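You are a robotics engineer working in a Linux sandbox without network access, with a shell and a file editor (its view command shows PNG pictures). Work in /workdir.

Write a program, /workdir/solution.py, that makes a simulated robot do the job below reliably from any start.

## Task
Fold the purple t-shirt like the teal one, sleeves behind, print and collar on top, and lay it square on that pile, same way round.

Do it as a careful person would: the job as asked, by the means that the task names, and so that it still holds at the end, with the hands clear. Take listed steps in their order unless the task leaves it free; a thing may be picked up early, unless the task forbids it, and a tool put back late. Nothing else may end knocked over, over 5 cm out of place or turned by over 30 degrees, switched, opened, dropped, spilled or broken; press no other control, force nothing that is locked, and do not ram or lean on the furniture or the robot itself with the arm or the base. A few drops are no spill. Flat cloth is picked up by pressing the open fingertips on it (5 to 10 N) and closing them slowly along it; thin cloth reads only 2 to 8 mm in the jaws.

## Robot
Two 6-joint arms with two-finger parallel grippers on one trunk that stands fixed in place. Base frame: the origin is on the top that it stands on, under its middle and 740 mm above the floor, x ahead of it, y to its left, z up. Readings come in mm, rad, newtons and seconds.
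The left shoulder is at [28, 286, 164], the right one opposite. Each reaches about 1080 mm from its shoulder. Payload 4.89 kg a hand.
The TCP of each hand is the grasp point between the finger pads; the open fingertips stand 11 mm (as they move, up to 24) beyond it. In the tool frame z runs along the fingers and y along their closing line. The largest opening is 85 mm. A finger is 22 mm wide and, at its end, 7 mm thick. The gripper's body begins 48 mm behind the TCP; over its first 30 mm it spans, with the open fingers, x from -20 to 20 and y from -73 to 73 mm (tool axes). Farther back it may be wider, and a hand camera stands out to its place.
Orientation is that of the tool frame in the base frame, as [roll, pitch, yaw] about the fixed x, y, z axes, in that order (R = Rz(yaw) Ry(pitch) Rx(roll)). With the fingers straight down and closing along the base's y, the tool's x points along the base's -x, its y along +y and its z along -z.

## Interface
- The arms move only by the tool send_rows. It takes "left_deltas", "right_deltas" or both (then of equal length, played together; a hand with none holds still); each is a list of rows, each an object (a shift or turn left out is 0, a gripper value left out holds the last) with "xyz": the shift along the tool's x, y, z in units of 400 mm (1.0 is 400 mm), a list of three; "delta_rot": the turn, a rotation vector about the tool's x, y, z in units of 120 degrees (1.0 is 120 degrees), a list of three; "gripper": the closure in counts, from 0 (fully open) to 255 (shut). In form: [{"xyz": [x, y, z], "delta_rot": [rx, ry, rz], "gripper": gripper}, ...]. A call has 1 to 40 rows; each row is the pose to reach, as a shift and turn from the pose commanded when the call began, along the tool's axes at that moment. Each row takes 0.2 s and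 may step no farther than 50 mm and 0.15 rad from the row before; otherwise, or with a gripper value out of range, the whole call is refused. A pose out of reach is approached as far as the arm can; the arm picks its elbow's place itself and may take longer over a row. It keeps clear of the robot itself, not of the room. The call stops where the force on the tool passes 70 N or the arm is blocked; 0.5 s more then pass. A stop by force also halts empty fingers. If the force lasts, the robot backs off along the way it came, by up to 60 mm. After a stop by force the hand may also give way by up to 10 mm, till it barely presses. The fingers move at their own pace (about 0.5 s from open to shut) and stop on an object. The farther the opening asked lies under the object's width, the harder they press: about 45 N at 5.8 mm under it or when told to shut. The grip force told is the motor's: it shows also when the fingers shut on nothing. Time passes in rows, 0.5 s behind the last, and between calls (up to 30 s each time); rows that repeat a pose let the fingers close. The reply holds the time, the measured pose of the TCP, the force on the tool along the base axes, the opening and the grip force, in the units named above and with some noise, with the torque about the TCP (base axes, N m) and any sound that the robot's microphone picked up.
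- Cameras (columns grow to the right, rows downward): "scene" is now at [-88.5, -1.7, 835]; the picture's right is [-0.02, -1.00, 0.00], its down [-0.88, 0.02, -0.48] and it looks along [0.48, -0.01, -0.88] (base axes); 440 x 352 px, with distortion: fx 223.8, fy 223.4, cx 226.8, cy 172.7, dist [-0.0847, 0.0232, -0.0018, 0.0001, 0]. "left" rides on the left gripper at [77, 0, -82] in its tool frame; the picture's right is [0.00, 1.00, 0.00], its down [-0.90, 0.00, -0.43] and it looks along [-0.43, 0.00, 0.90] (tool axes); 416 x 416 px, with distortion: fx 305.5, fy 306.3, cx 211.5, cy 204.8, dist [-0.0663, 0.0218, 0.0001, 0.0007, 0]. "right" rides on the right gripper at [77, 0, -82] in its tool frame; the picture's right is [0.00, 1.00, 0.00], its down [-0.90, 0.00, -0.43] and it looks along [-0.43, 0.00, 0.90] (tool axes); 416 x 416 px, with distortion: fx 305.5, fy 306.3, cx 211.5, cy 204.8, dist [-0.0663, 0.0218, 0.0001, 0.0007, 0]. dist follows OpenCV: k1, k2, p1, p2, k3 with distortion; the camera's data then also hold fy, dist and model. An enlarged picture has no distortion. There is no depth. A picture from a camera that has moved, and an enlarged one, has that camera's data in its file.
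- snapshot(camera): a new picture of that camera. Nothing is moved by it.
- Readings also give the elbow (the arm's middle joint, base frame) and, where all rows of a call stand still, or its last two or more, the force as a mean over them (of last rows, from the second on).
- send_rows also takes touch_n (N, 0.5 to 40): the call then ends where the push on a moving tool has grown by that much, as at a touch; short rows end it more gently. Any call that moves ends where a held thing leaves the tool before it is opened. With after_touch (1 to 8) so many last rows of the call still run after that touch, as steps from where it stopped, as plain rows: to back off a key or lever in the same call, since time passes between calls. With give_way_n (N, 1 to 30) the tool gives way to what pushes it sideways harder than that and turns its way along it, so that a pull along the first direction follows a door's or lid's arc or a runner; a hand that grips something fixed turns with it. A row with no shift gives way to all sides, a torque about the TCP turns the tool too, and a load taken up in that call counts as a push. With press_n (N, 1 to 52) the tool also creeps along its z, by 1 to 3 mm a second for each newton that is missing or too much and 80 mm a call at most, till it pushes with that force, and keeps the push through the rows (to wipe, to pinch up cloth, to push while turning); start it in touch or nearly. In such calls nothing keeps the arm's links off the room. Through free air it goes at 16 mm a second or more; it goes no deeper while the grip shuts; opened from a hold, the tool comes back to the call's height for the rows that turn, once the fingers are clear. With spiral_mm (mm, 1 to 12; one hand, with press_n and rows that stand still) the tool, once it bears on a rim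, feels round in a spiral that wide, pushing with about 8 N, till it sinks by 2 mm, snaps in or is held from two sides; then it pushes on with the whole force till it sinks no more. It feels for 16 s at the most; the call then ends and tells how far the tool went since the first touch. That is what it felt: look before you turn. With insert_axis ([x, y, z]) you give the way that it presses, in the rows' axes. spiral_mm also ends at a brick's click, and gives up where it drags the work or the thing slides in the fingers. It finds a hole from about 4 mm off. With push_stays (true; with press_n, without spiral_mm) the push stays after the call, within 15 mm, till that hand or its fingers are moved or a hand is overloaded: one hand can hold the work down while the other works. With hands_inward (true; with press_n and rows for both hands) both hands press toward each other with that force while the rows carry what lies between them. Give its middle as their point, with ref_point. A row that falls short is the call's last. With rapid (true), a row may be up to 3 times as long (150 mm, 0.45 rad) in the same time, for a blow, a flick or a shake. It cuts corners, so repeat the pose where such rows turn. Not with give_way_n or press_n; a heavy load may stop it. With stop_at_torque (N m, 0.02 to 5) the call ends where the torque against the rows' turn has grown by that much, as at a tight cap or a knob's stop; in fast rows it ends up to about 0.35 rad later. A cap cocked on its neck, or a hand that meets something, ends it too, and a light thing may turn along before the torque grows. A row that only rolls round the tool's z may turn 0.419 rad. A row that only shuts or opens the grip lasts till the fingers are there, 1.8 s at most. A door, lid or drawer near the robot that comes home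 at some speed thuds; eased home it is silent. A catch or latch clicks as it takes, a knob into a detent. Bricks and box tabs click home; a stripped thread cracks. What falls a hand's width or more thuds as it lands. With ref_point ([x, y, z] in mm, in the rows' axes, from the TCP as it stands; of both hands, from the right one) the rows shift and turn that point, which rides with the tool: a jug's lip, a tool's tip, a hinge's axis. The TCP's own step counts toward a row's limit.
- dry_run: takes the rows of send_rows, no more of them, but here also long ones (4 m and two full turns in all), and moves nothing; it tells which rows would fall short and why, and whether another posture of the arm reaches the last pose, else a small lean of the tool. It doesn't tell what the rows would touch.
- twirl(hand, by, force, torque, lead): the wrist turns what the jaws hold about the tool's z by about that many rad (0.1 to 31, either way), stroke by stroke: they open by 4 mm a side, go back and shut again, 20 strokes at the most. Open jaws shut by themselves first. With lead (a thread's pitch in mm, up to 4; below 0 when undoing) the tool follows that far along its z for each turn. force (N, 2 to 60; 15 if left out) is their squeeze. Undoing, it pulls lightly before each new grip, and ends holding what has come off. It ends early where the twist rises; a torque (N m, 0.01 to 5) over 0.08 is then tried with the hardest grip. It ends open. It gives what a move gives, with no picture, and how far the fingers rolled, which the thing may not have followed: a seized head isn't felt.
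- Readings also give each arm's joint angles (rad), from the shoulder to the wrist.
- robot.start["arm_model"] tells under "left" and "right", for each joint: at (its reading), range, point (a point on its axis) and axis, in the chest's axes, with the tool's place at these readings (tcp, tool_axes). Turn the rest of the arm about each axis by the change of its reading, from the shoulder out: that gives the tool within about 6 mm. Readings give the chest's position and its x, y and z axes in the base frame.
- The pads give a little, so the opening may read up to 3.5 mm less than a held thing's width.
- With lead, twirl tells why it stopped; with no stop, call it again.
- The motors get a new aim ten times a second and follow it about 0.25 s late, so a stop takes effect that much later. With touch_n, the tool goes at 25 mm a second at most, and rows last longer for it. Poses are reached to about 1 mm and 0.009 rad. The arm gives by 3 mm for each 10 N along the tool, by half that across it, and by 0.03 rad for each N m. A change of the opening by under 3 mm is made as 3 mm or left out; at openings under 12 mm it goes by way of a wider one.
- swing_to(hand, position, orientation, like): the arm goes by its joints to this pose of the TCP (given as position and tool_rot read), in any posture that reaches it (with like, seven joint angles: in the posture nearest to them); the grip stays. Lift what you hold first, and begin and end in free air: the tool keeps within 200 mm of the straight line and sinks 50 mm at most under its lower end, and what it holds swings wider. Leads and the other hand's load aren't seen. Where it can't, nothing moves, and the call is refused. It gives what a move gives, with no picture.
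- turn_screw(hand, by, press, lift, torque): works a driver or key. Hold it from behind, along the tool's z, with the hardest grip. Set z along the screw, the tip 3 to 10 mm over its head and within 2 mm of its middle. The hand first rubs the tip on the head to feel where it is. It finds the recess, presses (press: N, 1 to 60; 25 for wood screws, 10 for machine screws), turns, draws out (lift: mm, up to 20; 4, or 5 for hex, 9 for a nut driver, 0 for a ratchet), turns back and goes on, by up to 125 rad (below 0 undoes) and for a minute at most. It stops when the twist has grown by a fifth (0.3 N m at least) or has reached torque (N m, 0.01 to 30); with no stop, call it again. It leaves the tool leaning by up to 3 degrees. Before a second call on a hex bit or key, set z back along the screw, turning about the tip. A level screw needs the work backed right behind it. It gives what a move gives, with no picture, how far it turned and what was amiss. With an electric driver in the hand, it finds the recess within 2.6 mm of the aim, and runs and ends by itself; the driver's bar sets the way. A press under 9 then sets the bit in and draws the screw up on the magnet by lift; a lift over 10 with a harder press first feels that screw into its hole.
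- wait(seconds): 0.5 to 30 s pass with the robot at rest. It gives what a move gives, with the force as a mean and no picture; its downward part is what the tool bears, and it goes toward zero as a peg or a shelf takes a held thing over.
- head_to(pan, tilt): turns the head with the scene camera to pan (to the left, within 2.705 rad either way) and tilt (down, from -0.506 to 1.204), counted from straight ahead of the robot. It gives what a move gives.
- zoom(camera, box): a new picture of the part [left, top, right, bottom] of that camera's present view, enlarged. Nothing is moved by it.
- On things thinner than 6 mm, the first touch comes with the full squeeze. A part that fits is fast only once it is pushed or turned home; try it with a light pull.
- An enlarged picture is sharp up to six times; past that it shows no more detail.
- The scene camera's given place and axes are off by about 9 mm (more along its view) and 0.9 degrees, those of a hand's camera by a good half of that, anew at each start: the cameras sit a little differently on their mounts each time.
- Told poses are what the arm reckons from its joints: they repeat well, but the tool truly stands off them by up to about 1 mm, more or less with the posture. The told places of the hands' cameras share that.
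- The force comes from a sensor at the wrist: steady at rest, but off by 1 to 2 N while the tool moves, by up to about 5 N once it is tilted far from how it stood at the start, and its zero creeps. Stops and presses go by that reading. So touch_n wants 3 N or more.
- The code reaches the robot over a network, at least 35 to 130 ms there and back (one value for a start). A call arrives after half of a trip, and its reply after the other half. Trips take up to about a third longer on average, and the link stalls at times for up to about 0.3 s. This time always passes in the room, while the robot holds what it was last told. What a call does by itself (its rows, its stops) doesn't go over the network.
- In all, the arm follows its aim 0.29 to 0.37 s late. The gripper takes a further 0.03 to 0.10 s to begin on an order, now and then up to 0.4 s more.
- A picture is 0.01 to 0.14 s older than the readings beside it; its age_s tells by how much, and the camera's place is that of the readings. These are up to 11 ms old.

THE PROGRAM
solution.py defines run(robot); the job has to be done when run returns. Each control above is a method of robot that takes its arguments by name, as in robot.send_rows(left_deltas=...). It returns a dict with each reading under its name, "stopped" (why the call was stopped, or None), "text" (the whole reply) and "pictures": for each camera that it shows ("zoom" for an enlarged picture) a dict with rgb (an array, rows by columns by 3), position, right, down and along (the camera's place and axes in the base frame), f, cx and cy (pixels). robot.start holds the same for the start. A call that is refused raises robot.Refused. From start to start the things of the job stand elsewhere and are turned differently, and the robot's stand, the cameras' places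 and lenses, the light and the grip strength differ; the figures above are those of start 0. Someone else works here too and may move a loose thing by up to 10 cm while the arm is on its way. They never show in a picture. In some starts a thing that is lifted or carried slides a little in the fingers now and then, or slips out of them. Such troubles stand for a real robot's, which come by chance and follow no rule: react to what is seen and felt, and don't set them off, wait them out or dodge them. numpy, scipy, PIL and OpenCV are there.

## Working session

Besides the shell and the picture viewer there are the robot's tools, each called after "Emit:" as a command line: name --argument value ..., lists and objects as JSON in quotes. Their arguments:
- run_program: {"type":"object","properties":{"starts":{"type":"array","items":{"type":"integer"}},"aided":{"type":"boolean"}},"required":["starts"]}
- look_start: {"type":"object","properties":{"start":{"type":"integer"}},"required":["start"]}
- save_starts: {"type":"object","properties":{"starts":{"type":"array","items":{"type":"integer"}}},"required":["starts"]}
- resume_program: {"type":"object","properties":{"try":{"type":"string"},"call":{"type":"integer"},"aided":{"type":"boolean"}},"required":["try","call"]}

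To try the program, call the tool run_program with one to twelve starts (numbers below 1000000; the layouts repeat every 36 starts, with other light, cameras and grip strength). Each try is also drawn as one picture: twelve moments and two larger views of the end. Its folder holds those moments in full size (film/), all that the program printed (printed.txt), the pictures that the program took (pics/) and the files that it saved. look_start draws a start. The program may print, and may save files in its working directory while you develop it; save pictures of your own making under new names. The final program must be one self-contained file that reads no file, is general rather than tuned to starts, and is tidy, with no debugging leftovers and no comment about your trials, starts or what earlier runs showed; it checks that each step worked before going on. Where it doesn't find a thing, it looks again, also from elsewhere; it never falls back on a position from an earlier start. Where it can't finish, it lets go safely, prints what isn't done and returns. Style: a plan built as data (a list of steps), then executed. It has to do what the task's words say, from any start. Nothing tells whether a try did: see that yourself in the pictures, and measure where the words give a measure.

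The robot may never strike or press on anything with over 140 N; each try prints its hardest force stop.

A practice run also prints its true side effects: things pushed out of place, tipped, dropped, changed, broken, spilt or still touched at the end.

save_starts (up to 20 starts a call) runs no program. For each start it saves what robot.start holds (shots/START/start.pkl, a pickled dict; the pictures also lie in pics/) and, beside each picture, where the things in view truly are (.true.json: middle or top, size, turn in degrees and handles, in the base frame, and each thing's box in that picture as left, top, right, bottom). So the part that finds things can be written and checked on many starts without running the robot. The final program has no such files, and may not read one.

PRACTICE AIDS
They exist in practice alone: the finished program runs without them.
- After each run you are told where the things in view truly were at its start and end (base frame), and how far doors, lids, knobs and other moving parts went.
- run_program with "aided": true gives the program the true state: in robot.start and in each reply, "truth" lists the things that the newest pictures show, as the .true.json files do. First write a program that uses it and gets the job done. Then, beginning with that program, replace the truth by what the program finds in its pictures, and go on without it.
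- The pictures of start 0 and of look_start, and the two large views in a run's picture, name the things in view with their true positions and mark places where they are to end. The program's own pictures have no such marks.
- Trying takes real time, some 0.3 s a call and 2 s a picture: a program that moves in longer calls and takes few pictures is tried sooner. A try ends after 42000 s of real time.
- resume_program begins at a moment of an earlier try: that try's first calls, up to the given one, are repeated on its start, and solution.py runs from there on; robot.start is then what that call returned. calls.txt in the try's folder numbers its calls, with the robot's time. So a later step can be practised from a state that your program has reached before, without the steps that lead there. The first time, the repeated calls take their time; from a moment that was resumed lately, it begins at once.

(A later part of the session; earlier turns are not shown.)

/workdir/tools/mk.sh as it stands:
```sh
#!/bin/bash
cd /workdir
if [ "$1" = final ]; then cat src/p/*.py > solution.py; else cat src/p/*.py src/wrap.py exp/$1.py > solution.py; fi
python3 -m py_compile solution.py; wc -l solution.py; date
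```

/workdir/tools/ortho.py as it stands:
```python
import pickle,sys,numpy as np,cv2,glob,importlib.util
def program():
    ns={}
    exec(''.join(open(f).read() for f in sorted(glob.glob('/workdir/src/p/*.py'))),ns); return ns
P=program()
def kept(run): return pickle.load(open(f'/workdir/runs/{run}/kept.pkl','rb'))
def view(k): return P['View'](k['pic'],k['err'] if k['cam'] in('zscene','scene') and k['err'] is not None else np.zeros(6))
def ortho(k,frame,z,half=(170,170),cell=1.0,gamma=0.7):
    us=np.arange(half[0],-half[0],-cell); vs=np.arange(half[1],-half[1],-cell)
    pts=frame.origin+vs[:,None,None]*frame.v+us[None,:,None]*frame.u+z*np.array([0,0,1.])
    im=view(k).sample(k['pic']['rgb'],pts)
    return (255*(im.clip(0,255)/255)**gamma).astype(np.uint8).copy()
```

```bash
cd /workdir; cat src/p/5_steps.py
```

```text
# ---------------------------------------------------------------- the steps

SIDE_GAP = 66     # from the packet's middle line to each hand
STRIP_CREEP = 15  # how far the shirt slides after its hem when that is lifted

# The choices that a hand has, with their costs: its tilt at the end of a fold, its first and last tilt
# over the pile, and how far it swings aside there.
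FOLDING_TILTS = {0.5: 0, 0.25: 0.5, 0.0: 1}
STACKING_TILTS = {(0.6, 0.6): 0, (0.9, 0.6): 0.1, (1.2, 0.6): 0.4, (0.3, 0.3): 0.5, (0.0, 0.0): 1}
STACKING_SWINGS = {0.0: 0, 0.45: 0.675, 0.9: 1.35}
# The hands that may carry the packet, with their gaps from its middle line.
STACKING_HANDS = {HANDS: (SIDE_GAP, 42), ("left",): (0,), ("right",): (0,)}


class Job:
    """What is known of the table, and the steps that work on it."""

    def __init__(self, robot):
        self.rig = Rig(robot)
        self.edge = self.pile = self.site = None
        self.side = {}       # for each hand, the sign of the site's u on its side
        self.holder = None   # the hand that the shirt hangs from
        self.spin = 0.0      # how far that hand is turned
        self.cuff = None     # where to pick the shirt up, if that is known
        self.bad_lays = 0    # how often in a row the shirt was laid out with no flat hem
        self.lie = None      # the bearing from the hem to the collar, as the shirt was last laid
        self.outline = self.hem = self.body = None
        self.tries = 0       # how often the present step has failed

    # ---- looking

    def look_at_pile(self):
        view = self.rig.look(vec(-130, -560), vec(self.edge, 560))
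        rough = Outline(view, view.colour("teal"), PILE_TOP, "teal shirt")
        pile = find_pile(self.rig.look(rough.cells.min(0) - 50, rough.cells.max(0) + 50))
        if abs(pile.width - PILE_WIDTH) > 12 or abs(pile.length - PILE_LENGTH) > 12:
            raise Trouble("the teal shirt is partly hidden")
        return pile

    def follow_pile(self):
        """Takes note of where the pile is now, if all of it can be seen."""
        with suppress(Trouble):
            self.pile = self.look_at_pile()

    def look_at_shirt(self, height=CLOTH_TOP):
        """Clears the view and finds the shirt's outline."""
        self.rig.park()
        view = self.rig.look(vec(0, -520), vec(self.edge + 40, 520))
        rough = Outline(view, view.colour("purple"), height, "purple shirt")
        view = self.rig.look(rough.cells.min(0) - 30, rough.cells.max(0) + 30)
        self.outline = Outline(view, view.colour("purple"), height, "purple shirt")
        return self.outline

    def look_from_hand(self, hand, height):
        view = self.rig.hand_view(hand)
        return Outline(view, view.colour("purple"), height, "purple shirt")

    def look_down_on_pile(self):
        """The shirt's outline on the pile, from right above it."""
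        rig, above = self.rig, at(self.pile.frame.origin, 400)
        hand = "left" if above[1] > 0 else "right"
        for shift in (vec(70, 0), vec(150, -60 * SIDE[hand])):
            waypoint = {hand: (above + shift, aim(0, QUARTER + 0.3)), OTHER[hand]: ASIDE[OTHER[hand]]}
            if not rig.hindrances(waypoint):
                rig.move(waypoint, opening=FULL_OPENING, rest=1)
                return self.look_from_hand(hand, PILE_TOP + 15)
        return self.look_at_shirt(PILE_TOP + 20)

    def calibrate(self):
        """Finds how the scene camera sits on its mount, by showing it the fingertips."""
        rig = self.rig
        rig.robot.head_to(pan=0.0, tilt=HEAD_TILT)
        rig.head = rig.robot.snapshot(camera="scene")["pictures"]["scene"]
        sightings = []
        for x, y, heading in ((430, 200, QUARTER), (220, 130, 2.2)):
            rig.move({hand: (vec(x, y * SIDE[hand], 170 + 30 * self.tries), aim(-heading * SIDE[hand], 0.8))
                      for hand in HANDS}, opening=0, rest=1)
            for hand in HANDS:
                position, rotation = rig.measured(hand)
                picture = rig.zoom(box_corners(position - 70, position + 70))
                pixel, match = find_fingertips(picture, position, rotation)
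                if match > 0.6:
                    sightings.append((picture, position, pixel))
        if len(sightings) < 3:
            raise Trouble("the scene camera does not show the fingertips")
        rig.error = mount_error(sightings)

    def survey(self):
        """Finds the table's edge and the pile. An arm that hides the pile is parked farther aside."""
        rig = self.rig
        for aside in ([], ["left"], ["right"]):
            rig.parking = {hand: (ASIDE if hand in aside else PARKED)[hand] for hand in HANDS}
            rig.park()
            self.edge = find_table_edge(rig.look(vec(240, -300), vec(770, 300)))
            with suppress(Trouble):
                self.pile = self.look_at_pile()
                break
        else:
            raise Trouble("the teal shirt is not in full view")
        self.site = choose_site(self.edge, self.pile)
        self.side = {hand: SIDE[hand] * int(np.sign(self.site.u[1])) for hand in HANDS}
        self.holder = min(HANDS, key=self.side.get)

    # ---- spreading the shirt

    def hanging_pose(self, hand, spin=0.0):
        return vec(min(370, self.edge - 110), 60 * SIDE[hand], 620), aim(SIDE[hand] * (spin - 0.35))

    def watching_pose(self, hand, heading):
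        """The free hand's pose for looking at the hanging shirt's lower end."""
        heading *= -SIDE[hand]
        camera = self.hanging_pose(OTHER[hand])[0] - 330 * toward(heading) - 330 * UP
        return camera - aim(heading, 0.55).apply(HAND_CAMERA), aim(heading, 0.55)

    def survey_corners(self):
        """The lying shirt's corners, seen from the head and from a hand, the likeliest cuff first."""
        rig, hand = self.rig, self.holder
        outline = self.look_at_shirt(3)
        sightings = [find_corners(outline)]
        x, y, _ = outline.middle
        for shift in (50, -50):
            above = vec(max(x - 23, 170), np.clip(y + shift * SIDE[hand], -200, 200), 370)
            rig.move({hand: (above, aim(0)), OTHER[hand]: ASIDE[OTHER[hand]]}, opening=FULL_OPENING, rest=1)
            with suppress(Trouble):
                sightings.append(find_corners(self.look_from_hand(hand, 3)))
        corners = rank_corners(sightings)
        if self.cuff is None:
            return corners
        return sorted(corners, key=lambda c: length(c.point - self.cuff) - 100 * begins_cuff(c, corners))

    def find_grips(self):
        """Places to pick the shirt up by, the best first, as (point, closing direction).

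        A shirt that stays doubled up, because each corner holds both halves, is lifted by its middle.
        """
        grips = []
        for corner in self.survey_corners():
            point = corner.point + 38 * corner.edge + (6 + 4 * self.tries) * corner.inward
            if off_pile(self.pile, point) > 0:
                point = self.off_the_pile(point, corner.inward, 33)
            grips.append((point, bearing(corner.inward)))
        grips.insert(0 if self.bad_lays % 5 == 4 else len(grips), (self.outline.innermost(), QUARTER))
        return [(at(point, 3 if off_pile(self.pile, point) > 0 else PILE_TOP + 15), closing)
                for point, closing in grips
                if point[0] < self.edge - 20 and not -20 < off_pile(self.pile, point) < 33]

    def hang_up(self):
        """Lifts the shirt by one place, so that it hangs free."""
        rig, hand = self.rig, self.holder
        for point, closing in self.find_grips():
            with suppress(OutOfReach):
                lifting = [(point, LEVEL), (at(point, 220), LEVEL)]
                hold = pick_up(rig, lambda *_: lifting, {None: 0}, closing, 45, [hand])
                break
        else:
            raise Trouble("the hand cannot get at the shirt")
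        self.cuff = None
        rig.move(hold.waypoints()[3], {hand: self.hanging_pose(hand)})

    def look_round(self, spin):
        """Spins the hanging shirt and gives the free hand's sights of it from three sides."""
        rig, holder, taker = self.rig, self.holder, OTHER[self.holder]
        self.spin = np.clip(spin, -3.1, 2.7)
        sights = []
        for heading in (1.6, 2.05, 2.5):
            poses = {holder: self.hanging_pose(holder, self.spin), taker: self.watching_pose(taker, heading)}
            rig.move(poses, rest=1 if sights else 9)
            sights.append(sight_hanging(rig.hand_view(taker), rig.position(holder) - 350 * UP, 200, 250))
        return sights

    def face_print(self):
        """Spins the shirt till its print, or else the closed side of its folds, faces the free hand."""
        glimpses = {}
        for spin in (0.0, -3.0, -1.5, 1.5):
            sights = self.look_round(spin)
            areas = [sight.print_area for sight in sights]
            if max(areas) > 0 and not facing_print(sights):
                sights = self.look_round(spin + 0.7 * np.sign(areas[0] - areas[2]))
            if facing_print(sights):
                return facing_print(sights)
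            glimpses[spin] = sum(areas)
        return self.look_round(wrap(max(glimpses, key=glimpses.get) + np.pi))

    def take_lowest(self, sights):
        """The free hand takes the lowest corner that it has seen. Whether it got it."""
        rig, hand = self.rig, OTHER[self.holder]
        grip, tip = rig.position(self.holder), triangulate(sights)
        if length(at(tip - grip, 0)) > 130 or tip[2] < 50:
            return False
        heading = -SIDE[hand] * np.clip(-SIDE[hand] * bearing(grip - tip), 1.6, 2.35)
        rotation = aim(heading, np.interp(tip[2], (70, 140), (0.85, 0.55)))
        rig.move({hand: (tip + 25 * UP - 90 * toward(heading), rotation)}, opening=76, rest=1)
        with suppress(Trouble):
            tip = triangulate(sights + 2 * [sight_hanging(rig.hand_view(hand), tip + 10 * UP, 30, 50)])
        rig.move({hand: (tip + 25 * UP, rotation)}, step=35)
        with suppress(Trouble):
            rig.shut([hand], [0])
            return True
        rig.move({hand: (tip + 25 * UP - 120 * toward(heading), rotation)}, opening=FULL_OPENING, rest=8)
        return False

    def take_sleeves(self):
        """Takes the lowest corner under the print: the other sleeve, if the shirt hangs by one."""
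        sights = self.face_print()
        for _ in range(4):
            if self.take_lowest(sights):
                return
            sights = self.look_round(self.spin - np.copysign(0.5, self.spin))
        raise Trouble("the free hand did not get the lowest corner")

    def laying_frame(self):
        """Where the hem is to come down, clear of the pile: a frame from its middle, away from the collar."""
        away = self.site.v[0] > 0
        hem = vec(min(self.edge - 42, 470) if away else np.clip(self.edge - 320, 270, 330),
                  np.clip(self.site.point(0, 200)[1], -70, 70))
        to_pile = vec(0, np.sign(self.pile.frame.origin[1]))
        flank = BODY_WIDTH / 2 * to_pile - 80 * self.site.v
        return Frame(self.off_the_pile(hem + flank, -to_pile, 0) - flank, 0.0 if away else np.pi)

    def lay_out(self):
        """Stretches the shirt between its sleeves and lays it out so that its hem lies flat."""
        rig, holder, taker = self.rig, self.holder, OTHER[self.holder]
        frame = self.laying_frame()
        span = length(rig.position(holder) - rig.position(taker)) - 5
        nearest = 175 + max(abs(frame.origin[1]) - 70, 0)
        rotations = {holder: self.hanging_pose(holder, np.clip(self.spin, -2.1, 2.0))[1],
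                     taker: aim(-SIDE[taker] * QUARTER, 1.4)}
        laying = []
        for ahead, height in trailing_curve(CUFF_TO_HEM, 70):
            centre = frame.point(0, ahead - 290, FINGERTIPS + max(height, 55))
            centre[0] = max(centre[0], nearest)
            half = frame.u * (span if height > 120 else min(span, 390)) / 2
            laying.append({hand: (centre + self.side[hand] * half, rotations[hand]) for hand in HANDS})
        middle = (rig.position(holder) + rig.position(taker)) / 2
        start = (laying[0][holder][0] + laying[0][taker][0]) / 2
        levelling = []
        for share in (1 / 3, 2 / 3):
            way = self.side[taker] * frame.u * np.sin(share * QUARTER) - UP * np.cos(share * QUARTER)
            centre, half = middle + share * (start - middle), 0.45 * span * way
            turning = between(taker, rig.pose[taker], (centre + half, rotations[taker]), share)[1]
            levelling.append({holder: (centre - half, rotations[holder]), taker: (centre + half, turning)})
        rig.move(*levelling, laying[0], rest=3)
        rig.move(*laying[1:], step=40)
        rig.release(dict.fromkeys(HANDS, 20 * UP), 50)
        self.lie = frame.angle + np.pi

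    def check_hem(self):
        """If a hand held a corner of the hem, the sleeve that it should have held trails instead."""
        outline = self.look_at_shirt()
        try:
            self.hem, self.bad_lays = find_hem(outline, self.lie), 0
        except Trouble:
            self.bad_lays += 1
            if self.cuff is None:
                self.cuff = outline.rim[np.argmin(outline.rim @ toward(self.lie))]
                self.holder = OTHER[self.holder]
            raise

    def lay_face_down(self):
        """Lifts the shirt by the corners of its hem and lays it on the site.

        That turns it over if it lay the other way round, and else only lays it afresh.
        """
        self.follow_pile()
        site = self.site = choose_site(self.edge, self.pile)
        frame, corners = self.hem
        way = int(np.sign(frame.v @ site.v))
        grips = {}
        for hand, side in self.side.items():
            inward = -way * side * frame.u
            point = at(corners[way * side], 4) + (6 + 2 * way + 4 * self.tries) * frame.v + 14 * inward
            grips[hand] = self.off_the_pile(point, inward, 24)
        gap = length(grips["left"] - grips["right"]) + 8
        turn = wrap(site.angle - bearing(way * frame.v))
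        lifting = site.local(frame.origin)[1] + np.array((70, 200, 330) if way > 0 else (-50, -90, -60))
        room = np.inf if site.v[0] > 0 else BODY_LENGTH + 20
        curve = list(zip(lifting, (170, 330, 460)))
        curve += [(min(22 + ahead, room), 8 + height)
                  for ahead, height in trailing_curve(BODY_LENGTH - 26, 60)]

        def route(hand, tilt):
            u = self.side[hand] * gap / 2
            return [(grips[hand], LEVEL)] + [
                (site.point(u, v, z), tipped(-site.v, tilt * max(z - 170, 0) / 290, turn)) for v, z in curve]

        hold = pick_up(self.rig, route, {0.0: 0, 0.4: 0.2, 0.7: 0.6}, frame.angle, 36)
        hold.advance(4, rest=3)
        hold.advance(step=40)
        hold.slip_off(32)
        self.lie, self.cuff = site.angle, site.point(205 * self.side[self.holder], 285)

    def check_face(self):
        if shows_print(self.look_at_shirt()):
            self.holder = OTHER[self.holder]
            raise Trouble("the shirt lies face up, so the hands have to swap sleeves")

    def check_spread(self):
        """Sleeves that were drawn over the table's edge may lie turned back; they fold in all the same."""
        outline = self.look_at_shirt()
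        body = self.body = find_body(outline, self.site.angle, 200)
        if np.abs(body.edges[1] - body.edges[-1] - BODY_WIDTH).max() > 26 + 4 * self.tries:
            raise Trouble("the shirt does not lie spread out")
        reaches = [side * find_cuff(outline, body.frame, side, self.edge)[0] for side in (1, -1)]
        if min(reaches) < 166 - 8 * self.tries and self.overhang() < 45:
            raise Trouble("a sleeve is curled up")
        self.cuff = None

    # ---- folding

    def overhang(self):
        """How far the collar hangs over the table's edge."""
        return self.body.frame.point(0, BODY_LENGTH)[0] - self.edge

    def off_the_pile(self, point, way, room):
        """The point, moved along way till the fingers have that much room beside the pile."""
        for _ in range(10):
            if off_pile(self.pile, point) < room:
                point = point + 4 * way
        return point

    def fold_side(self, hand, height, bias):
        """Folds the side by that hand onto the back, by the cuff and the hem's corner.

        The first fold tugs the shoulders along; bias moves the sleeve's crease out to make up for that.
        """
        side, frame = self.side[hand], self.body.frame
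        self.follow_pile()

        def mirrored(u, v, crease, shift, z):
            start = self.off_the_pile(frame.point(u - 5 * side * self.tries, v, 4), -side * frame.u, 45)
            return start, frame.point(2 * side * crease - frame.local(start)[0], v + shift, z)

        u, v = find_cuff(self.outline, frame, side, self.edge)
        overhang = np.clip((self.overhang() - 20) / 100, 0, 1)
        crease = PACKET_WIDTH / 2 + 0.13 * (side * u - 193) + bias + (bias - 9) * overhang
        sleeve = mirrored(u, v, crease, -8, height)
        hem = frame.local(self.body.corners[side])[1]
        styles = {(tilt, inset): cost + (inset - 15) / 15
                  for tilt, cost in FOLDING_TILTS.items() for inset in (15, 45)}

        def route(which, style):
            tilt, inset = style
            corner = mirrored(side * (BODY_WIDTH / 2 - 13), hem + inset, 89, 0, 10)
            near, far = sorted((corner, sleeve), key=lambda fold: fold[0][0])
            return fold_track(*(near if which == hand else far), tilt)

        hold = pick_up(self.rig, route, styles, frame.angle + QUARTER, 32)
        hold.advance()
        hold.slip_off(24)

    def fold_left(self):
        self.fold_side("left", height=14, bias=3)

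    def check_left(self):
        side, outline = self.side["left"], self.look_at_shirt()
        body = self.body = find_body(outline, self.site.angle, 200, folded=[side])
        widths = body.edges[1] - body.edges[-1]
        if widths.min() < 210 or (side * body.frame.local(outline.rim)[0]).max() > 125:
            raise Trouble("the left side is not folded in")

    def fold_right(self):
        self.fold_side("right", height=22, bias=-4)

    def check_strip(self):
        outline = self.look_at_shirt(8)
        body = self.body = find_body(outline, self.site.angle, 250, folded=[1, -1])
        widths = body.edges[1] - body.edges[-1]
        if widths.min() < 135 or np.ptp(body.frame.local(outline.rim)[0]) > PACKET_WIDTH + 35:
            raise Trouble("the sides are not folded in")

    def fold_hem(self):
        """Folds the hem up over the shoulders, first drawing them onto the table if they overhang."""
        rig, frame = self.rig, self.body.frame
        drag = self.overhang() + 20 if self.overhang() > -5 else 0
        seen = min(frame.local(self.outline.rim)[1].max(), BODY_LENGTH + 15)
        middle, collar = 0, BODY_LENGTH - drag if drag else seen - STRIP_CREEP
        top = 80 + 1.15 * drag
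        styles = {(tilt, 10 + 4 * self.tries + more): cost + more / 25
                  for tilt, cost in FOLDING_TILTS.items() for more in (0, 10, 22)}

        def route(hand, style):
            tilt, inside = style
            u, end = self.side[hand] * SIDE_GAP, collar - 45 + inside
            start = frame.point(u, frame.local(self.body.corners[self.side[hand]])[1] + inside, 7)
            if not drag:
                return fold_track(start, frame.point(u, end, 20), tilt)
            curve = [(inside + 15, top / 2, 0), (inside + 5, top, 0), (end - 230, max(0.85 * top, 150), 0),
                     (end - 130, 140, 0), (end - 60, 85, 0), (end - 20, 45, 0.6), (end, 20, 1)]
            return [(start, LEVEL)] + [(frame.point(u + middle, v, z), tipped(frame.v, share * tilt))
                                       for v, z, share in curve]

        hold = pick_up(rig, route, styles, frame.angle, 40)
        if drag:
            hold.advance(5, step=36, rest=1)
            middle, collar = self.sight_shoulders(frame, collar)
        hold.advance()
        hold.slip_off(24)

    def sight_shoulders(self, frame, expected):
        """The u of the shoulders' middle and the v of the collar, as the hands' cameras see them."""
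        rims = {}
        for hand in HANDS:
            with suppress(Trouble):
                rims[self.side[hand]] = frame.local(self.look_from_hand(hand, CLOTH_TOP).rim)
        collar = max((v[np.abs(u) < 75].max(initial=0) for u, v in rims.values()), default=expected)
        collar = np.clip(collar, expected - 75, expected + 60)
        flanks = [side * (side * u[np.abs(v - collar + 55) < 20]).max(initial=0)
                  for side, (u, v) in rims.items()]
        both_seen = len(flanks) == 2 and abs(np.ptp(flanks) - PACKET_WIDTH) < 45
        return np.clip(np.mean(flanks), -25, 25) if both_seen else 0, collar

    def check_packet(self):
        outline = self.look_at_shirt(12)
        _, width, depth = outline.box(self.site.angle)
        if abs(width - PACKET_WIDTH - 3) > 26 + 3 * self.tries or abs(depth - PACKET_LENGTH) > 40:
            raise Trouble("the shirt is not folded to the size of the pile")
        if shows_print(outline):
            raise Trouble("the print is not on the underside")

    def stack(self):
        """Lifts the packet by its fold and lays it on the pile, which turns the print up."""
        frame, slope = find_packet(self.outline, self.site.angle)
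        hanging = PACKET_LENGTH - 25

        def route(hand, style):
            """Where the fold is askew, the hands keep the packet's middle line straight."""
            gap, swing, first_tilt, last_tilt = style
            pile, u = self.pile.frame, self.side[hand] * gap
            lifting = (11 + slope * u, 12), (50, 130 - slope * u), (110, hanging + 115 - slope * u)
            track = [(frame.point(u, v, z), LEVEL) for v, z in lifting]
            for ahead, height in [(hanging + 30, hanging + 50)] + trailing_curve(hanging, 25)[1:]:
                share = min(height / hanging, 1)
                tilt = last_tilt + share * (first_tilt - last_tilt)
                middle = pile.point(0, 25 - PACKET_LENGTH / 2 + ahead - 20 * (tilt - last_tilt),
                                    PILE_TOP + 12 + height)
                along = slope * (pile.v - share * (pile.v + UP)) - pile.u
                aside = -np.sign(pile.origin[1]) * swing * min(share / 0.3, 1)
                track.append((middle + u * along, tipped(toward(pile.angle + np.pi + aside), tilt,
                                                         wrap(pile.angle + np.pi - frame.angle) + aside)))
            return track

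        for hands, gaps in STACKING_HANDS.items():
            styles = {(gap, swing, *tilts):
                      STACKING_TILTS[tilts] + (SIDE_GAP - gap) / 12 + STACKING_SWINGS[swing]
                      for tilts, gap, swing in itertools.product(STACKING_TILTS, gaps, STACKING_SWINGS)}
            with suppress(OutOfReach):
                hold = pick_up(self.rig, route, styles, frame.angle, 46, hands, stiffness=7)
                break
        else:
            raise Trouble("the hands cannot take the packet to the pile")
        hold.advance(2, rest=1)
        self.follow_pile()
        hold.advance(1, step=40, rest=3)
        hold.advance(step=30)
        hold.slip_off(28)

    def check_pile(self):
        """What seems amiss from the head may be a trick of the slanting view, so a hand looks again."""
        try:
            check_neat(self.look_at_shirt(PILE_TOP + 20), self.pile, self.tries)
        except Trouble:
            check_neat(self.look_down_on_pile(), self.pile, self.tries)

    def let_go(self):
        """Lays down whatever the hands hold, over the table, and leaves them open and clear of it."""
        rig, hands = self.rig, sorted(self.rig.holding)
        if hands:
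            middle = np.mean([rig.position(hand) for hand in hands], axis=0)
            if middle[2] > 70:
                with suppress(Trouble):
                    shift = at(self.site.point(0, 260) - middle, 0)
                    rig.move({hand: (rig.position(hand) + shift, None) for hand in hands})
                with suppress(Trouble):
                    rig.move({hand: (at(rig.position(hand), 100), None) for hand in hands})
        low = [hand for hand in HANDS if hand in hands or rig.position(hand)[2] < 160]
        if low:
            rig.release(dict.fromkeys(low, 20 * UP), 40)
```

```bash
cd /workdir; cat tools/kept.py; cat src/wrap.py; cat exp/h3.py; ls runs | tail -5; ls runs/029* | head -30; cat tools/fin.py tools/grade.py
```

```text
import sys,pickle,numpy as np,cv2
k=pickle.load(open(f'/workdir/runs/{sys.argv[1]}/kept.pkl','rb'))
tags=sys.argv[2].split(','); cols=int(sys.argv[3]) if len(sys.argv)>3 else 3; W=int(sys.argv[4]) if len(sys.argv)>4 else 520
ims=[]
for e in k:
    if e['tag'] in tags or tags==['all']:
        im=e['pic']['rgb'][...,::-1].copy(); s=min(W/im.shape[1],W*0.8/im.shape[0]); im=cv2.resize(im,None,fx=s,fy=s,interpolation=cv2.INTER_AREA)
        c=np.zeros((int(W*0.8),W,3),np.uint8); c[:im.shape[0],:im.shape[1]]=im[:c.shape[0],:W]; cv2.putText(c,f"{e['tag']} {e['cam']} t{e['t']}",(4,14),0,0.45,(0,255,255),1); ims.append(c)
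while len(ims)%cols: ims.append(np.zeros_like(ims[0]))
cv2.imwrite('/workdir/view/b.png',np.vstack([np.hstack(ims[i:i+cols]) for i in range(0,len(ims),cols)]))

# ======== development wrapper ========
import pickle, time, traceback
_out=open('log.txt','w')
def log(*a): print(*a,file=_out,flush=True)
SPY=[]; CAP=330
class Cap(Exception): pass
class Spy:
    def __init__(s,robot):
        SPY.append(s); s._r=robot; s.start=robot.start; s.Refused=robot.Refused; s.tag=''; s.kept=[]; s.t0=time.time(); s.last=robot.start; s.things={}; s.shirt=None; s.note(robot.start)
    def note(s,r):
        T=r.get('truth')
        if T:
            for t in (T['things'] if isinstance(T,dict) else T):
                s.things[t['name']]=t
                if 'purple' in t['name']: s.shirt=t
    def __getattr__(s,name):
        def call(**k):
            if s.last['clock']>CAP: raise Cap('time cap')
            r=getattr(s._r,name)(**k); s.note(r)
            if 'left_position' in r: s.last=r
            if name=='dry_run':
                if 'short' in r['text']: log('   dry:',r['text'][:210].replace('\n',' | '))
            elif name in('snapshot','zoom'):
                for c,p in r['pictures'].items():
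                    s.kept.append(dict(cam=('z'+k['camera'] if name=='zoom' else c),tag=s.tag,pic=p,truth=s.shirt,things=dict(s.things),t=s.last['clock'],err=getattr(s,'job',None) and s.job.rig.error,
                        cmd={h:(np.array(s.last[h+'_position']),Rotation.from_euler('xyz',s.last[h+'_tool_rot'])) for h in HANDS}))
            else:
                hs=[h for h in HANDS if h+'_deltas' in k]
                log(s.tag,name,len(k[hs[0]+'_deltas']) if hs else '','P' if 'press_n' in k else '','t',r['clock'],'real',round(time.time()-s.t0),r['stopped'] or '',*[f"{h[0]}{np.round(r[h+'_position']).astype(int).tolist()} w{r[h+'_width']}" for h in hs])
                if 'short' in r['text'][:400] or 'sound' in r['text'] or 'thud' in r['text']: log('      text:',[l[:200] for l in r['text'].split('\n') if 'short' in l or 'sound' in l or 'thud' in l])
            return r
        return call
    def save(s): pickle.dump(s.kept,open('kept.pkl','wb'))

MOCK=False; FORCE=True
_run=run
SETBACKS=8; CAP=720
def top_views(job):
    rig=job.rig; p=job.pile.frame; hand='left' if p.origin[1]>0 else 'right'; q=aim(0,QUARTER+0.3)
    for P in (at(p.origin,400)+vec(70,0),at(p.origin,400)+vec(150,-60*SIDE[hand])):
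        if not rig.hindrances({hand:(P,q),OTHER[hand]:(vec(560,300*SIDE[OTHER[hand]],380),None)}):
            rig.move({hand:(P,q),OTHER[hand]:(vec(560,300*SIDE[OTHER[hand]],380),None)},opening=85,rest=1); rig.hand_view(hand); break
    rig.park()
def run(robot):
    spy=Spy(robot)
    def wrapped(f):
        def g(job):
            spy.job=job; spy.tag=f.__name__
            try:
                f(job)
                if f.__name__=='check_pile' and FORCE and job.edge>520 and not job.tries: raise Trouble('forced')
            except Exception as e:
                log('!!',f.__name__,repr(e)); raise
            finally:
                if f.__name__=='check_pile':
                    spy.tag='top'
                    with suppress(Trouble): top_views(job)
                spy.save()
            if f.__name__ in('survey','lay_face_down'): log('site',job.edge,job.pile.frame.origin.round(),round(job.pile.frame.angle,2),job.site.origin,round(job.site.angle,2))
        return g
    lp=Job.sight_shoulders
    def sight_shoulders(job,frame,expected):
        r=lp(job,frame,expected); log('COLLAR',round(expected),np.round(r),'edge',job.edge); return r
    Job.sight_shoulders=sight_shoulders
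    sd=Rig.send
    def send(rig,rows,openings=(),**o):
        try: sd(rig,rows,openings,**o)
        finally:
            if not o and rig.miss(rows[-1])>12: log('   MISS',[(h,np.round(p[0]).tolist()) for h,p in rows[-1].items()],rig.reply['text'][:500].replace('\n',' | '))
    Rig.send=send
    pu=pick_up
    def pick(*a,**k):
        h=pu(*a,**k); log('WAYS',[(w.hand[0],w.style,np.round(w.rotation.apply([1,0,0])[:2],1).tolist(),np.round(w.rotation.apply(UP)[:2],2).tolist(),round(w.cost,1)) for w in h.ways]); return h
    globals()['pick_up']=pick
    W={s.action:wrapped(s.action) for s in PLAN}
    PLAN[:]=[s._replace(action=W[s.action],back_to=[W[b] for b in s.back_to]) for s in PLAN]
    try: _run(spy)
    except Exception as e: print(repr(e)); log(traceback.format_exc())
    spy.save()
029_start121
029_start123
029_start129
029_start137
029_start140
runs/029_start108:
calls.txt
film
film.png
kept.pkl
log.txt
pics
printed.txt
solution.py

runs/029_start110:
calls.txt
film
film.png
kept.pkl
log.txt
pics
printed.txt
solution.py

runs/029_start112:
calls.txt
film
film.png
kept.pkl
log.txt
pics
printed.txt
solution.py

import sys; sys.path.insert(0,'/workdir/tools')
from ortho import *
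import glob,os
for d in sorted(sum([glob.glob(f'/workdir/runs/{r}_start*') for r in sys.argv[1].split(',')],[])):
    name=d.split('/')[-1]
    if not os.path.exists(d+'/kept.pkl'): continue
    K=kept(name); T_=[k for k in K if k['tag']=='top']
    if not T_: continue
    T=[t for kk in K for nm,t in kk['things'].items() if 'teal' in nm][-1]; F=P['Frame'](np.array(T['centre']),np.radians(T['yaw']+90))
    s=f'{name:13s} neck {F.local(np.array(T_[-1]["truth"]["neck"]))[0]:4.0f}'
    for k,z in ((T_[-1],57),([k for k in K if k['tag']=='check_pile'][-1],62)):
        v=view(k); o=P['Outline'](v,v.colour('purple'),z,'s'); f,w,l=o.box(F.angle)
        u,vv=F.local(o.rim); miss=np.abs(np.array([u.max(),-u.min(),vv.max(),-vv.min()])-[94.5,94.5,114.5,114.5]).max()
        st=np.arange(-85,66,5.); lo,hi=P['rim_span'](o,F,st)
        out=max((e-np.polyval(np.polyfit(st,e,1),st)).max() for e in (hi,-lo))
        cu,cv=f.local(o.cells); core=o.area/(w*l)
        pts=o.GRID[v.sample(P['print_mask'](v,o.middle),o.GRID+np.array([0,0,75.]))>0.5]; pu,pv=f.local(pts); top=pv>np.percentile(pv,80)
        s+=f' | {w:4.0f}x{l:4.0f} turn {np.degrees(P["wrap"](f.angle-F.angle)):3.0f} fill {core:.2f} miss {miss:3.0f} out {out:3.0f} {max(u.max()-np.median(hi),np.median(lo)-u.min()):3.0f} print {pu.mean():4.0f} top {pu[top].mean():4.0f}'
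    print(s)
import sys; sys.path.insert(0,'/workdir/tools')
from ortho import *
import glob,os
for d in sorted(sum([glob.glob(f'/workdir/runs/{r}_start*') for r in sys.argv[1].split(',')],[])):
    name=d.split('/')[-1]
    if not os.path.exists(d+'/kept.pkl'): continue
    K=kept(name); L=[k for k in K if k['tag']=='top']
    if not L: continue
    k=L[-1]; T=[t for kk in K for nm,t in kk['things'].items() if 'teal' in nm][-1]; F=P['Frame'](np.array(T['centre']),np.radians(T['yaw']+90))
    v=view(k); o=P['Outline'](v,v.colour('purple'),57,'s'); u,w=F.local(o.rim)
    st=np.arange(-85,66,5.)
    try: lo,hi=P['rim_span'](o,F,st)
    except Exception as e: print(name,e); continue
    m=P['print_mask'](v,o.middle); pts=(o.GRID+0)[v.sample(m,o.GRID+np.array([0,0,75.]))>0.5]; pu,pv=F.local(pts)
    t=k['truth']; n=F.local(np.array(t['neck']))
    top=pv>np.percentile(pv,92)
    print(f"{name:13s} L {np.median(hi):4.0f} max {u.max():4.0f} min {hi.min():4.0f} | R {-np.median(lo):4.0f} max {-u.min():4.0f} min {-lo.max():4.0f} | w {np.median(hi-lo):4.0f} {np.ptp(u):4.0f} | v {w.min():5.0f} {w.max():4.0f} | out {u.max()-np.median(hi):3.0f} {np.median(lo)-u.min():3.0f} | print {pu.mean():4.0f} {pv.mean():4.0f} bud {pu[top].mean():4.0f} | neck {n[0]:4.0f} {n[1]:4.0f} z {t['top_z']:.0f} fill {o.area/np.ptp(u)/np.ptp(w):.2f}")
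```

```bash
cd /workdir; diff <(cat src/p_old9/*.py) <(cat src/p/*.py) | head -400
```

```text
290,292c290,292
<     def lift(self, image):
<         """A mask of the picture, carried over to the plane."""
<         return self.view.sample(image, self.GRID + self.height * UP) > 0.5
---
>     def lift(self, image, height=None):
>         """A mask of the picture, carried over to the plane or to another height."""
>         return self.view.sample(image, self.GRID + (height or self.height) * UP) > 0.5
359a360,369
> Edge = namedtuple("Edge", "first_way way first_wobble wobble")
> 
> 
> def follow_edge(offsets):
>     """How the rim runs on from a point, over its first 22 mm and over 60."""
>     distances = np.linalg.norm(offsets, axis=1)
>     stretches = [offsets[:np.argmax(distances > reach) + 1] for reach in (22, 60)]
>     ways = [unit(stretch[-1]) for stretch in stretches]
>     wobbles = [np.abs(np.cross(stretch, way)[:, 2]).max() for stretch, way in zip(stretches, ways)]
>     return Edge(*ways, *wobbles)
370,382c380,387
<         around = np.roll(rim, -index, axis=0) - point
<         sides = []
<         for side in (around, np.roll(around[::-1], 1, axis=0)):
<             far = np.linalg.norm(side, axis=1)
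<             near, whole = side[:np.argmax(far > 22) + 1], side[:np.argmax(far > 60) + 1]
<             sides.append((unit(near[-1]), unit(whole[-1]), np.abs(np.cross(near, unit(near[-1]))[:, 2]).max(),
<                           np.abs(np.cross(whole, unit(whole[-1]))[:, 2]).max()))
<         long, short = sorted(sides, key=lambda side: side[3])
<         angle = np.arccos(np.clip(long[0] @ short[0], -1, 1))
<         if angle < 2.3 and outline.covers(point + 8 * unit(long[0] + short[0])):
<             inward = np.cross(UP, long[1])
<             fits.append(Corner(point, long[1], inward * np.sign(inward @ short[0]),
<                                long[3] + short[2] + 8 * abs(angle - QUARTER)))
---
>         onward = np.roll(rim, -index, axis=0) - point
>         edges = follow_edge(onward), follow_edge(np.roll(onward[::-1], 1, axis=0))
>         long, short = sorted(edges, key=lambda edge: edge.wobble)
>         angle = np.arccos(np.clip(long.first_way @ short.first_way, -1, 1))
>         if angle < 2.3 and outline.covers(point + 8 * unit(long.first_way + short.first_way)):
>             inward = np.cross(UP, long.way)
>             fits.append(Corner(point, long.way, inward * np.sign(inward @ short.first_way),
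>                                long.wobble + short.first_wobble + 8 * abs(angle - QUARTER)))
393c398
<     return any(abs(length(way) - CUFF_LENGTH) < 20 and way @ corner.edge > 0.93 * length(way) for way in ways)
---
>     return any(abs(length(way) - CUFF_LENGTH) < 20 and unit(way) @ corner.edge > 0.93 for way in ways)
397c402
<     """The first sighting's corners, the cleanest in all sightings first. A raised one shifts between them."""
---
>     """The first sighting's corners, the cleanest in all of them first. A raised one seems to shift."""
400c405
<         same = [other for corners in sightings for other in corners if length(other.point - corner.point) < 17]
---
>         same = [other for other in itertools.chain(*sightings) if length(other.point - corner.point) < 17]
480c485,486
<         return side * (BODY_WIDTH / 2 - 13), v[on_table & (side * u > BODY_WIDTH / 2 - 30)].max(initial=225) - 20
---
>         flank = on_table & (side * u > BODY_WIDTH / 2 - 30)
>         return side * (BODY_WIDTH / 2 - 13), v[flank].max(initial=225) - 20
502,503c508,509
<     misses = np.array([u.max(), -u.min(), v.max(), -v.min()]) - np.repeat([PACKET_WIDTH, PACKET_LENGTH], 2) / 2
<     if np.abs(misses).max() > 27 + 4 * leniency:
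---
>     edges = np.array([(u.max(), v.max()), (-u.min(), -v.min())])
>     if np.abs(edges - (PACKET_WIDTH / 2, PACKET_LENGTH / 2)).max() > 27 + 4 * leniency:
508c514
<     design = outline.view.sample(print_mask(outline.view, outline.middle), outline.GRID + PACKET_TOP * UP) > 0.5
---
>     design = outline.lift(print_mask(outline.view, outline.middle), PACKET_TOP)
543,544c549
<     across = [np.eye(3) - np.outer(ray, ray) for ray in rays]
<     across = [matrix + 0.004 * np.eye(3) for matrix in across]
---
>     across = [1.004 * np.eye(3) - np.outer(ray, ray) for ray in rays]
546a552
> 
577c583
<     def rows(self, waypoints, step, apart=HANDS_APART):
---
>     def rows(self, waypoints, step, gap=HANDS_APART):
584c590,591
<                 goal[hand] = position, leaned(hand, position, start[hand][1] if rotation is None else rotation)
---
>                 wish = start[hand][1] if rotation is None else rotation
>                 goal[hand] = position, leaned(hand, position, wish)
587c594
<         if min(gaps) < min(apart, gaps[0] - 5):
---
>         if min(gaps) < min(gap, gaps[0] - 5):
596,597c603,605
<             deltas = [{"xyz": (rotation.inv().apply(row[hand][0] - position) / 400).tolist(),
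<                        "delta_rot": ((rotation.inv() * row[hand][1]).as_rotvec() / np.radians(120)).tolist()}
---
>             to_tool = rotation.inv()
>             deltas = [{"xyz": (to_tool.apply(row[hand][0] - position) / 400).tolist(),
>                        "delta_rot": ((to_tool * row[hand][1]).as_rotvec() / np.radians(120)).tolist()}
611c619,620
<         for hand, (position, rotation) in rows[-1].items():
---
>         plain = not (options or self.reply["stopped"])
>         for hand, wanted in rows[-1].items():
613,614c622,623
<             arrived = length(reached[0] - position) <= 3 and (reached[1].inv() * rotation).magnitude() <= 0.03
<             self.pose[hand] = rows[-1][hand] if arrived and not (options or self.reply["stopped"]) else reached
---
>             distance, angle = apart(reached, wanted)
>             self.pose[hand] = wanted if plain and distance <= 3 and angle <= 0.03 else reached
644c653
<             rows = self.rows(waypoints, step=48, apart=HANDS_APART + 6)
---
>             rows = self.rows(waypoints, step=48, gap=HANDS_APART + 6)
652,654c661,663
<             found = {"both" if "other arm" in line else line.split()[0] for line in lines if "short" in line}
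<             if found:
<                 return found
---
>             faults = [line for line in lines if "short" in line]
>             if faults:
>                 return {"both" if "other arm" in line else line.split()[0] for line in faults}
673c682
<         self.send(self.rows(waypoints, step=45, apart=0), [opening])
---
>         self.send(self.rows(waypoints, step=45, gap=0), [opening])
699a709,713
> def apart(pose, other):
>     """The distance and the angle between two poses."""
>     return length(pose[0] - other[0]), (pose[1].inv() * other[1]).magnitude()
> 
> 
708,709c722,723
<     left, right = (poses[hand][0] + np.linspace(FINGERTIPS, -WRIST_BACK, 8)[:, None] * poses[hand][1].apply(UP)
<                    for hand in HANDS)
---
>     along = np.linspace(FINGERTIPS, -WRIST_BACK, 8)[:, None]
>     left, right = (poses[hand][0] + along * poses[hand][1].apply(UP) for hand in HANDS)
719,721c733,734
<         excess = max(max(length(b[hand][0] - a[hand][0]) / step,
<                          (a[hand][1].inv() * b[hand][1]).magnitude() / ROW_TURN)
<                      for a, b in zip([start] + rows, rows) for hand in goal)
---
>         steps = [apart(a[hand], b[hand]) for a, b in zip([start] + rows, rows) for hand in goal]
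>         excess = np.divide(steps, (step, ROW_TURN)).max()
729c742
<     """The pose that lies this share of the way from start to goal, the way round that the wrist can turn."""
---
>     """The pose at this share of the way from start to goal, the way round that the wrist can turn."""
792a806,810
> def wrists_meet(ways):
>     return any(np.linalg.norm(one.wrists - other.wrists, axis=1).min() < HANDS_APART + 7
>                for one, other in itertools.combinations(ways, 2))
> 
> 
827,829c845
<         if trials > 250 or not hopeless.isdisjoint(map(id, ways)):
<             continue
<         if len(ways) > 1 and np.linalg.norm(ways[0].wrists - ways[1].wrists, axis=1).min() < HANDS_APART + 7:
---
>         if trials > 250 or not hopeless.isdisjoint(map(id, ways)) or wrists_meet(ways):
899,901c915,922
< FOLDING_TILTS = {0.5: 0, 0.25: 0.5, 0.0: 1}  # of a hand at the end of a fold, with their costs
< STACKING_TILTS = {(0.6, 0.6): 0, (0.9, 0.6): 0.1, (1.2, 0.6): 0.4, (0.3, 0.3): 0.5, (0.0, 0.0): 1}  # first, last
< STACKING_HANDS = {HANDS: (SIDE_GAP, 42), ("left",): (0,), ("right",): (0,)}  # and their gaps from the middle
---
> 
> # The choices that a hand has, with their costs: its tilt at the end of a fold, its first and last tilt
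> # over the pile, and how far it swings aside there.
> FOLDING_TILTS = {0.5: 0, 0.25: 0.5, 0.0: 1}
> STACKING_TILTS = {(0.6, 0.6): 0, (0.9, 0.6): 0.1, (1.2, 0.6): 0.4, (0.3, 0.3): 0.5, (0.0, 0.0): 1}
> STACKING_SWINGS = {0.0: 0, 0.45: 0.675, 0.9: 1.35}
> # The hands that may carry the packet, with their gaps from its middle line.
> STACKING_HANDS = {HANDS: (SIDE_GAP, 42), ("left",): (0,), ("right",): (0,)}
1005c1026
<         """The corners of the lying shirt, seen from the head and twice from the holder, the likeliest cuff first."""
---
>         """The lying shirt's corners, seen from the head and from a hand, the likeliest cuff first."""
1050c1071
<         """Spins the hanging shirt and gives the free hand's sights of it, from its side round to the front."""
---
>         """Spins the hanging shirt and gives the free hand's sights of it from three sides."""
1055,1056c1076,1077
<             rig.move({holder: self.hanging_pose(holder, self.spin), taker: self.watching_pose(taker, heading)},
<                      opening=None, rest=1 if sights else 9)
---
>             poses = {holder: self.hanging_pose(holder, self.spin), taker: self.watching_pose(taker, heading)}
>             rig.move(poses, rest=1 if sights else 9)
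1061c1082
<         """Spins the hanging shirt till its print, or else the closed side of its folds, faces the free hand."""
---
>         """Spins the shirt till its print, or else the closed side of its folds, faces the free hand."""
1092c1113
<         """Takes the lowest corner under the print. If the shirt hangs by a sleeve, that is the other one."""
---
>         """Takes the lowest corner under the print: the other sleeve, if the shirt hangs by one."""
1100,1103c1121,1122
<     def lay_out(self):
<         """Stretches the shirt between its sleeves and lays it out so that its hem lies flat."""
<         rig, holder, taker = self.rig, self.holder, OTHER[self.holder]
<         span = length(rig.position(holder) - rig.position(taker)) - 5
---
>     def laying_frame(self):
>         """Where the hem is to come down, clear of the pile: a frame from its middle, away from the collar."""
1109c1128,1134
<         frame = Frame(self.off_the_pile(hem + flank, -to_pile, 0) - flank, 0.0 if away else np.pi)
---
>         return Frame(self.off_the_pile(hem + flank, -to_pile, 0) - flank, 0.0 if away else np.pi)
> 
>     def lay_out(self):
>         """Stretches the shirt between its sleeves and lays it out so that its hem lies flat."""
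>         rig, holder, taker = self.rig, self.holder, OTHER[self.holder]
>         frame = self.laying_frame()
>         span = length(rig.position(holder) - rig.position(taker)) - 5
1111c1136,1137
<         rotations = {holder: self.hanging_pose(holder, np.clip(self.spin, -2.1, 2.0))[1], taker: aim(-SIDE[taker] * QUARTER, 1.4)}
---
>         rotations = {holder: self.hanging_pose(holder, np.clip(self.spin, -2.1, 2.0))[1],
>                      taker: aim(-SIDE[taker] * QUARTER, 1.4)}
1120c1146
<         waypoints = []
---
>         levelling = []
1122,1123c1148,1149
<             half = 0.45 * span * (self.side[taker] * frame.u * np.sin(share * QUARTER) - UP * np.cos(share * QUARTER))
<             centre = middle + share * (start - middle)
---
>             way = self.side[taker] * frame.u * np.sin(share * QUARTER) - UP * np.cos(share * QUARTER)
>             centre, half = middle + share * (start - middle), 0.45 * span * way
1125,1126c1151,1152
<             waypoints.append({holder: (centre - half, rotations[holder]), taker: (centre + half, turning)})
<         rig.move(*waypoints, laying[0], rest=3)
---
>             levelling.append({holder: (centre - half, rotations[holder]), taker: (centre + half, turning)})
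>         rig.move(*levelling, laying[0], rest=3)
1162c1188,1189
<         curve += [(min(22 + ahead, room), 8 + height) for ahead, height in trailing_curve(BODY_LENGTH - 26, 60)]
---
>         curve += [(min(22 + ahead, room), 8 + height)
>                   for ahead, height in trailing_curve(BODY_LENGTH - 26, 60)]
1164a1192
>             u = self.side[hand] * gap / 2
1166,1167c1194
<                 (site.point(self.side[hand] * gap / 2, v, z), tipped(-site.v, tilt * max(z - 170, 0) / 290, turn))
<                 for v, z in curve]
---
>                 (site.point(u, v, z), tipped(-site.v, tilt * max(z - 170, 0) / 290, turn)) for v, z in curve]
1181c1208
<         """Sleeves that were drawn over the table's edge lie turned back, and laying them again won't help."""
---
>         """Sleeves that were drawn over the table's edge may lie turned back; they fold in all the same."""
1290c1317,1318
<         flanks = [side * (side * u[np.abs(v - collar + 55) < 20]).max(initial=0) for side, (u, v) in rims.items()]
---
>         flanks = [side * (side * u[np.abs(v - collar + 55) < 20]).max(initial=0)
>                   for side, (u, v) in rims.items()]
1297c1325
<         if abs(width - PACKET_WIDTH - 3) > 26 + 3 * self.tries or abs(depth - PACKET_LENGTH) > 40 or shows_print(outline):
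---
>         if abs(width - PACKET_WIDTH - 3) > 26 + 3 * self.tries or abs(depth - PACKET_LENGTH) > 40:
1298a1327,1328
>         if shows_print(outline):
>             raise Trouble("the print is not on the underside")
1309,1310c1339,1340
<             track = [(frame.point(u, 11 + slope * u, 12), LEVEL), (frame.point(u, 50, 130 - slope * u), LEVEL),
<                      (frame.point(u, 110, hanging + 115 - slope * u), LEVEL)]
---
>             lifting = (11 + slope * u, 12), (50, 130 - slope * u), (110, hanging + 115 - slope * u)
>             track = [(frame.point(u, v, z), LEVEL) for v, z in lifting]
1323,1324c1353,1355
<             styles = {(gap, swing, *tilts): cost + (SIDE_GAP - gap) / 12 + 1.5 * swing
<                       for tilts, cost in STACKING_TILTS.items() for gap in gaps for swing in (0, 0.45, 0.9)}
---
>             styles = {(gap, swing, *tilts):
>                       STACKING_TILTS[tilts] + (SIDE_GAP - gap) / 12 + STACKING_SWINGS[swing]
>                       for tilts, gap, swing in itertools.product(STACKING_TILTS, gaps, STACKING_SWINGS)}
```

```bash
cd /workdir; tools/mk.sh final; cp solution.py src/final_030.py; grep -c "" solution.py; grep -n "truth\|open(\|pickle" solution.py
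```

```text
1438 solution.py
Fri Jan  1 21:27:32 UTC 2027
1438
```

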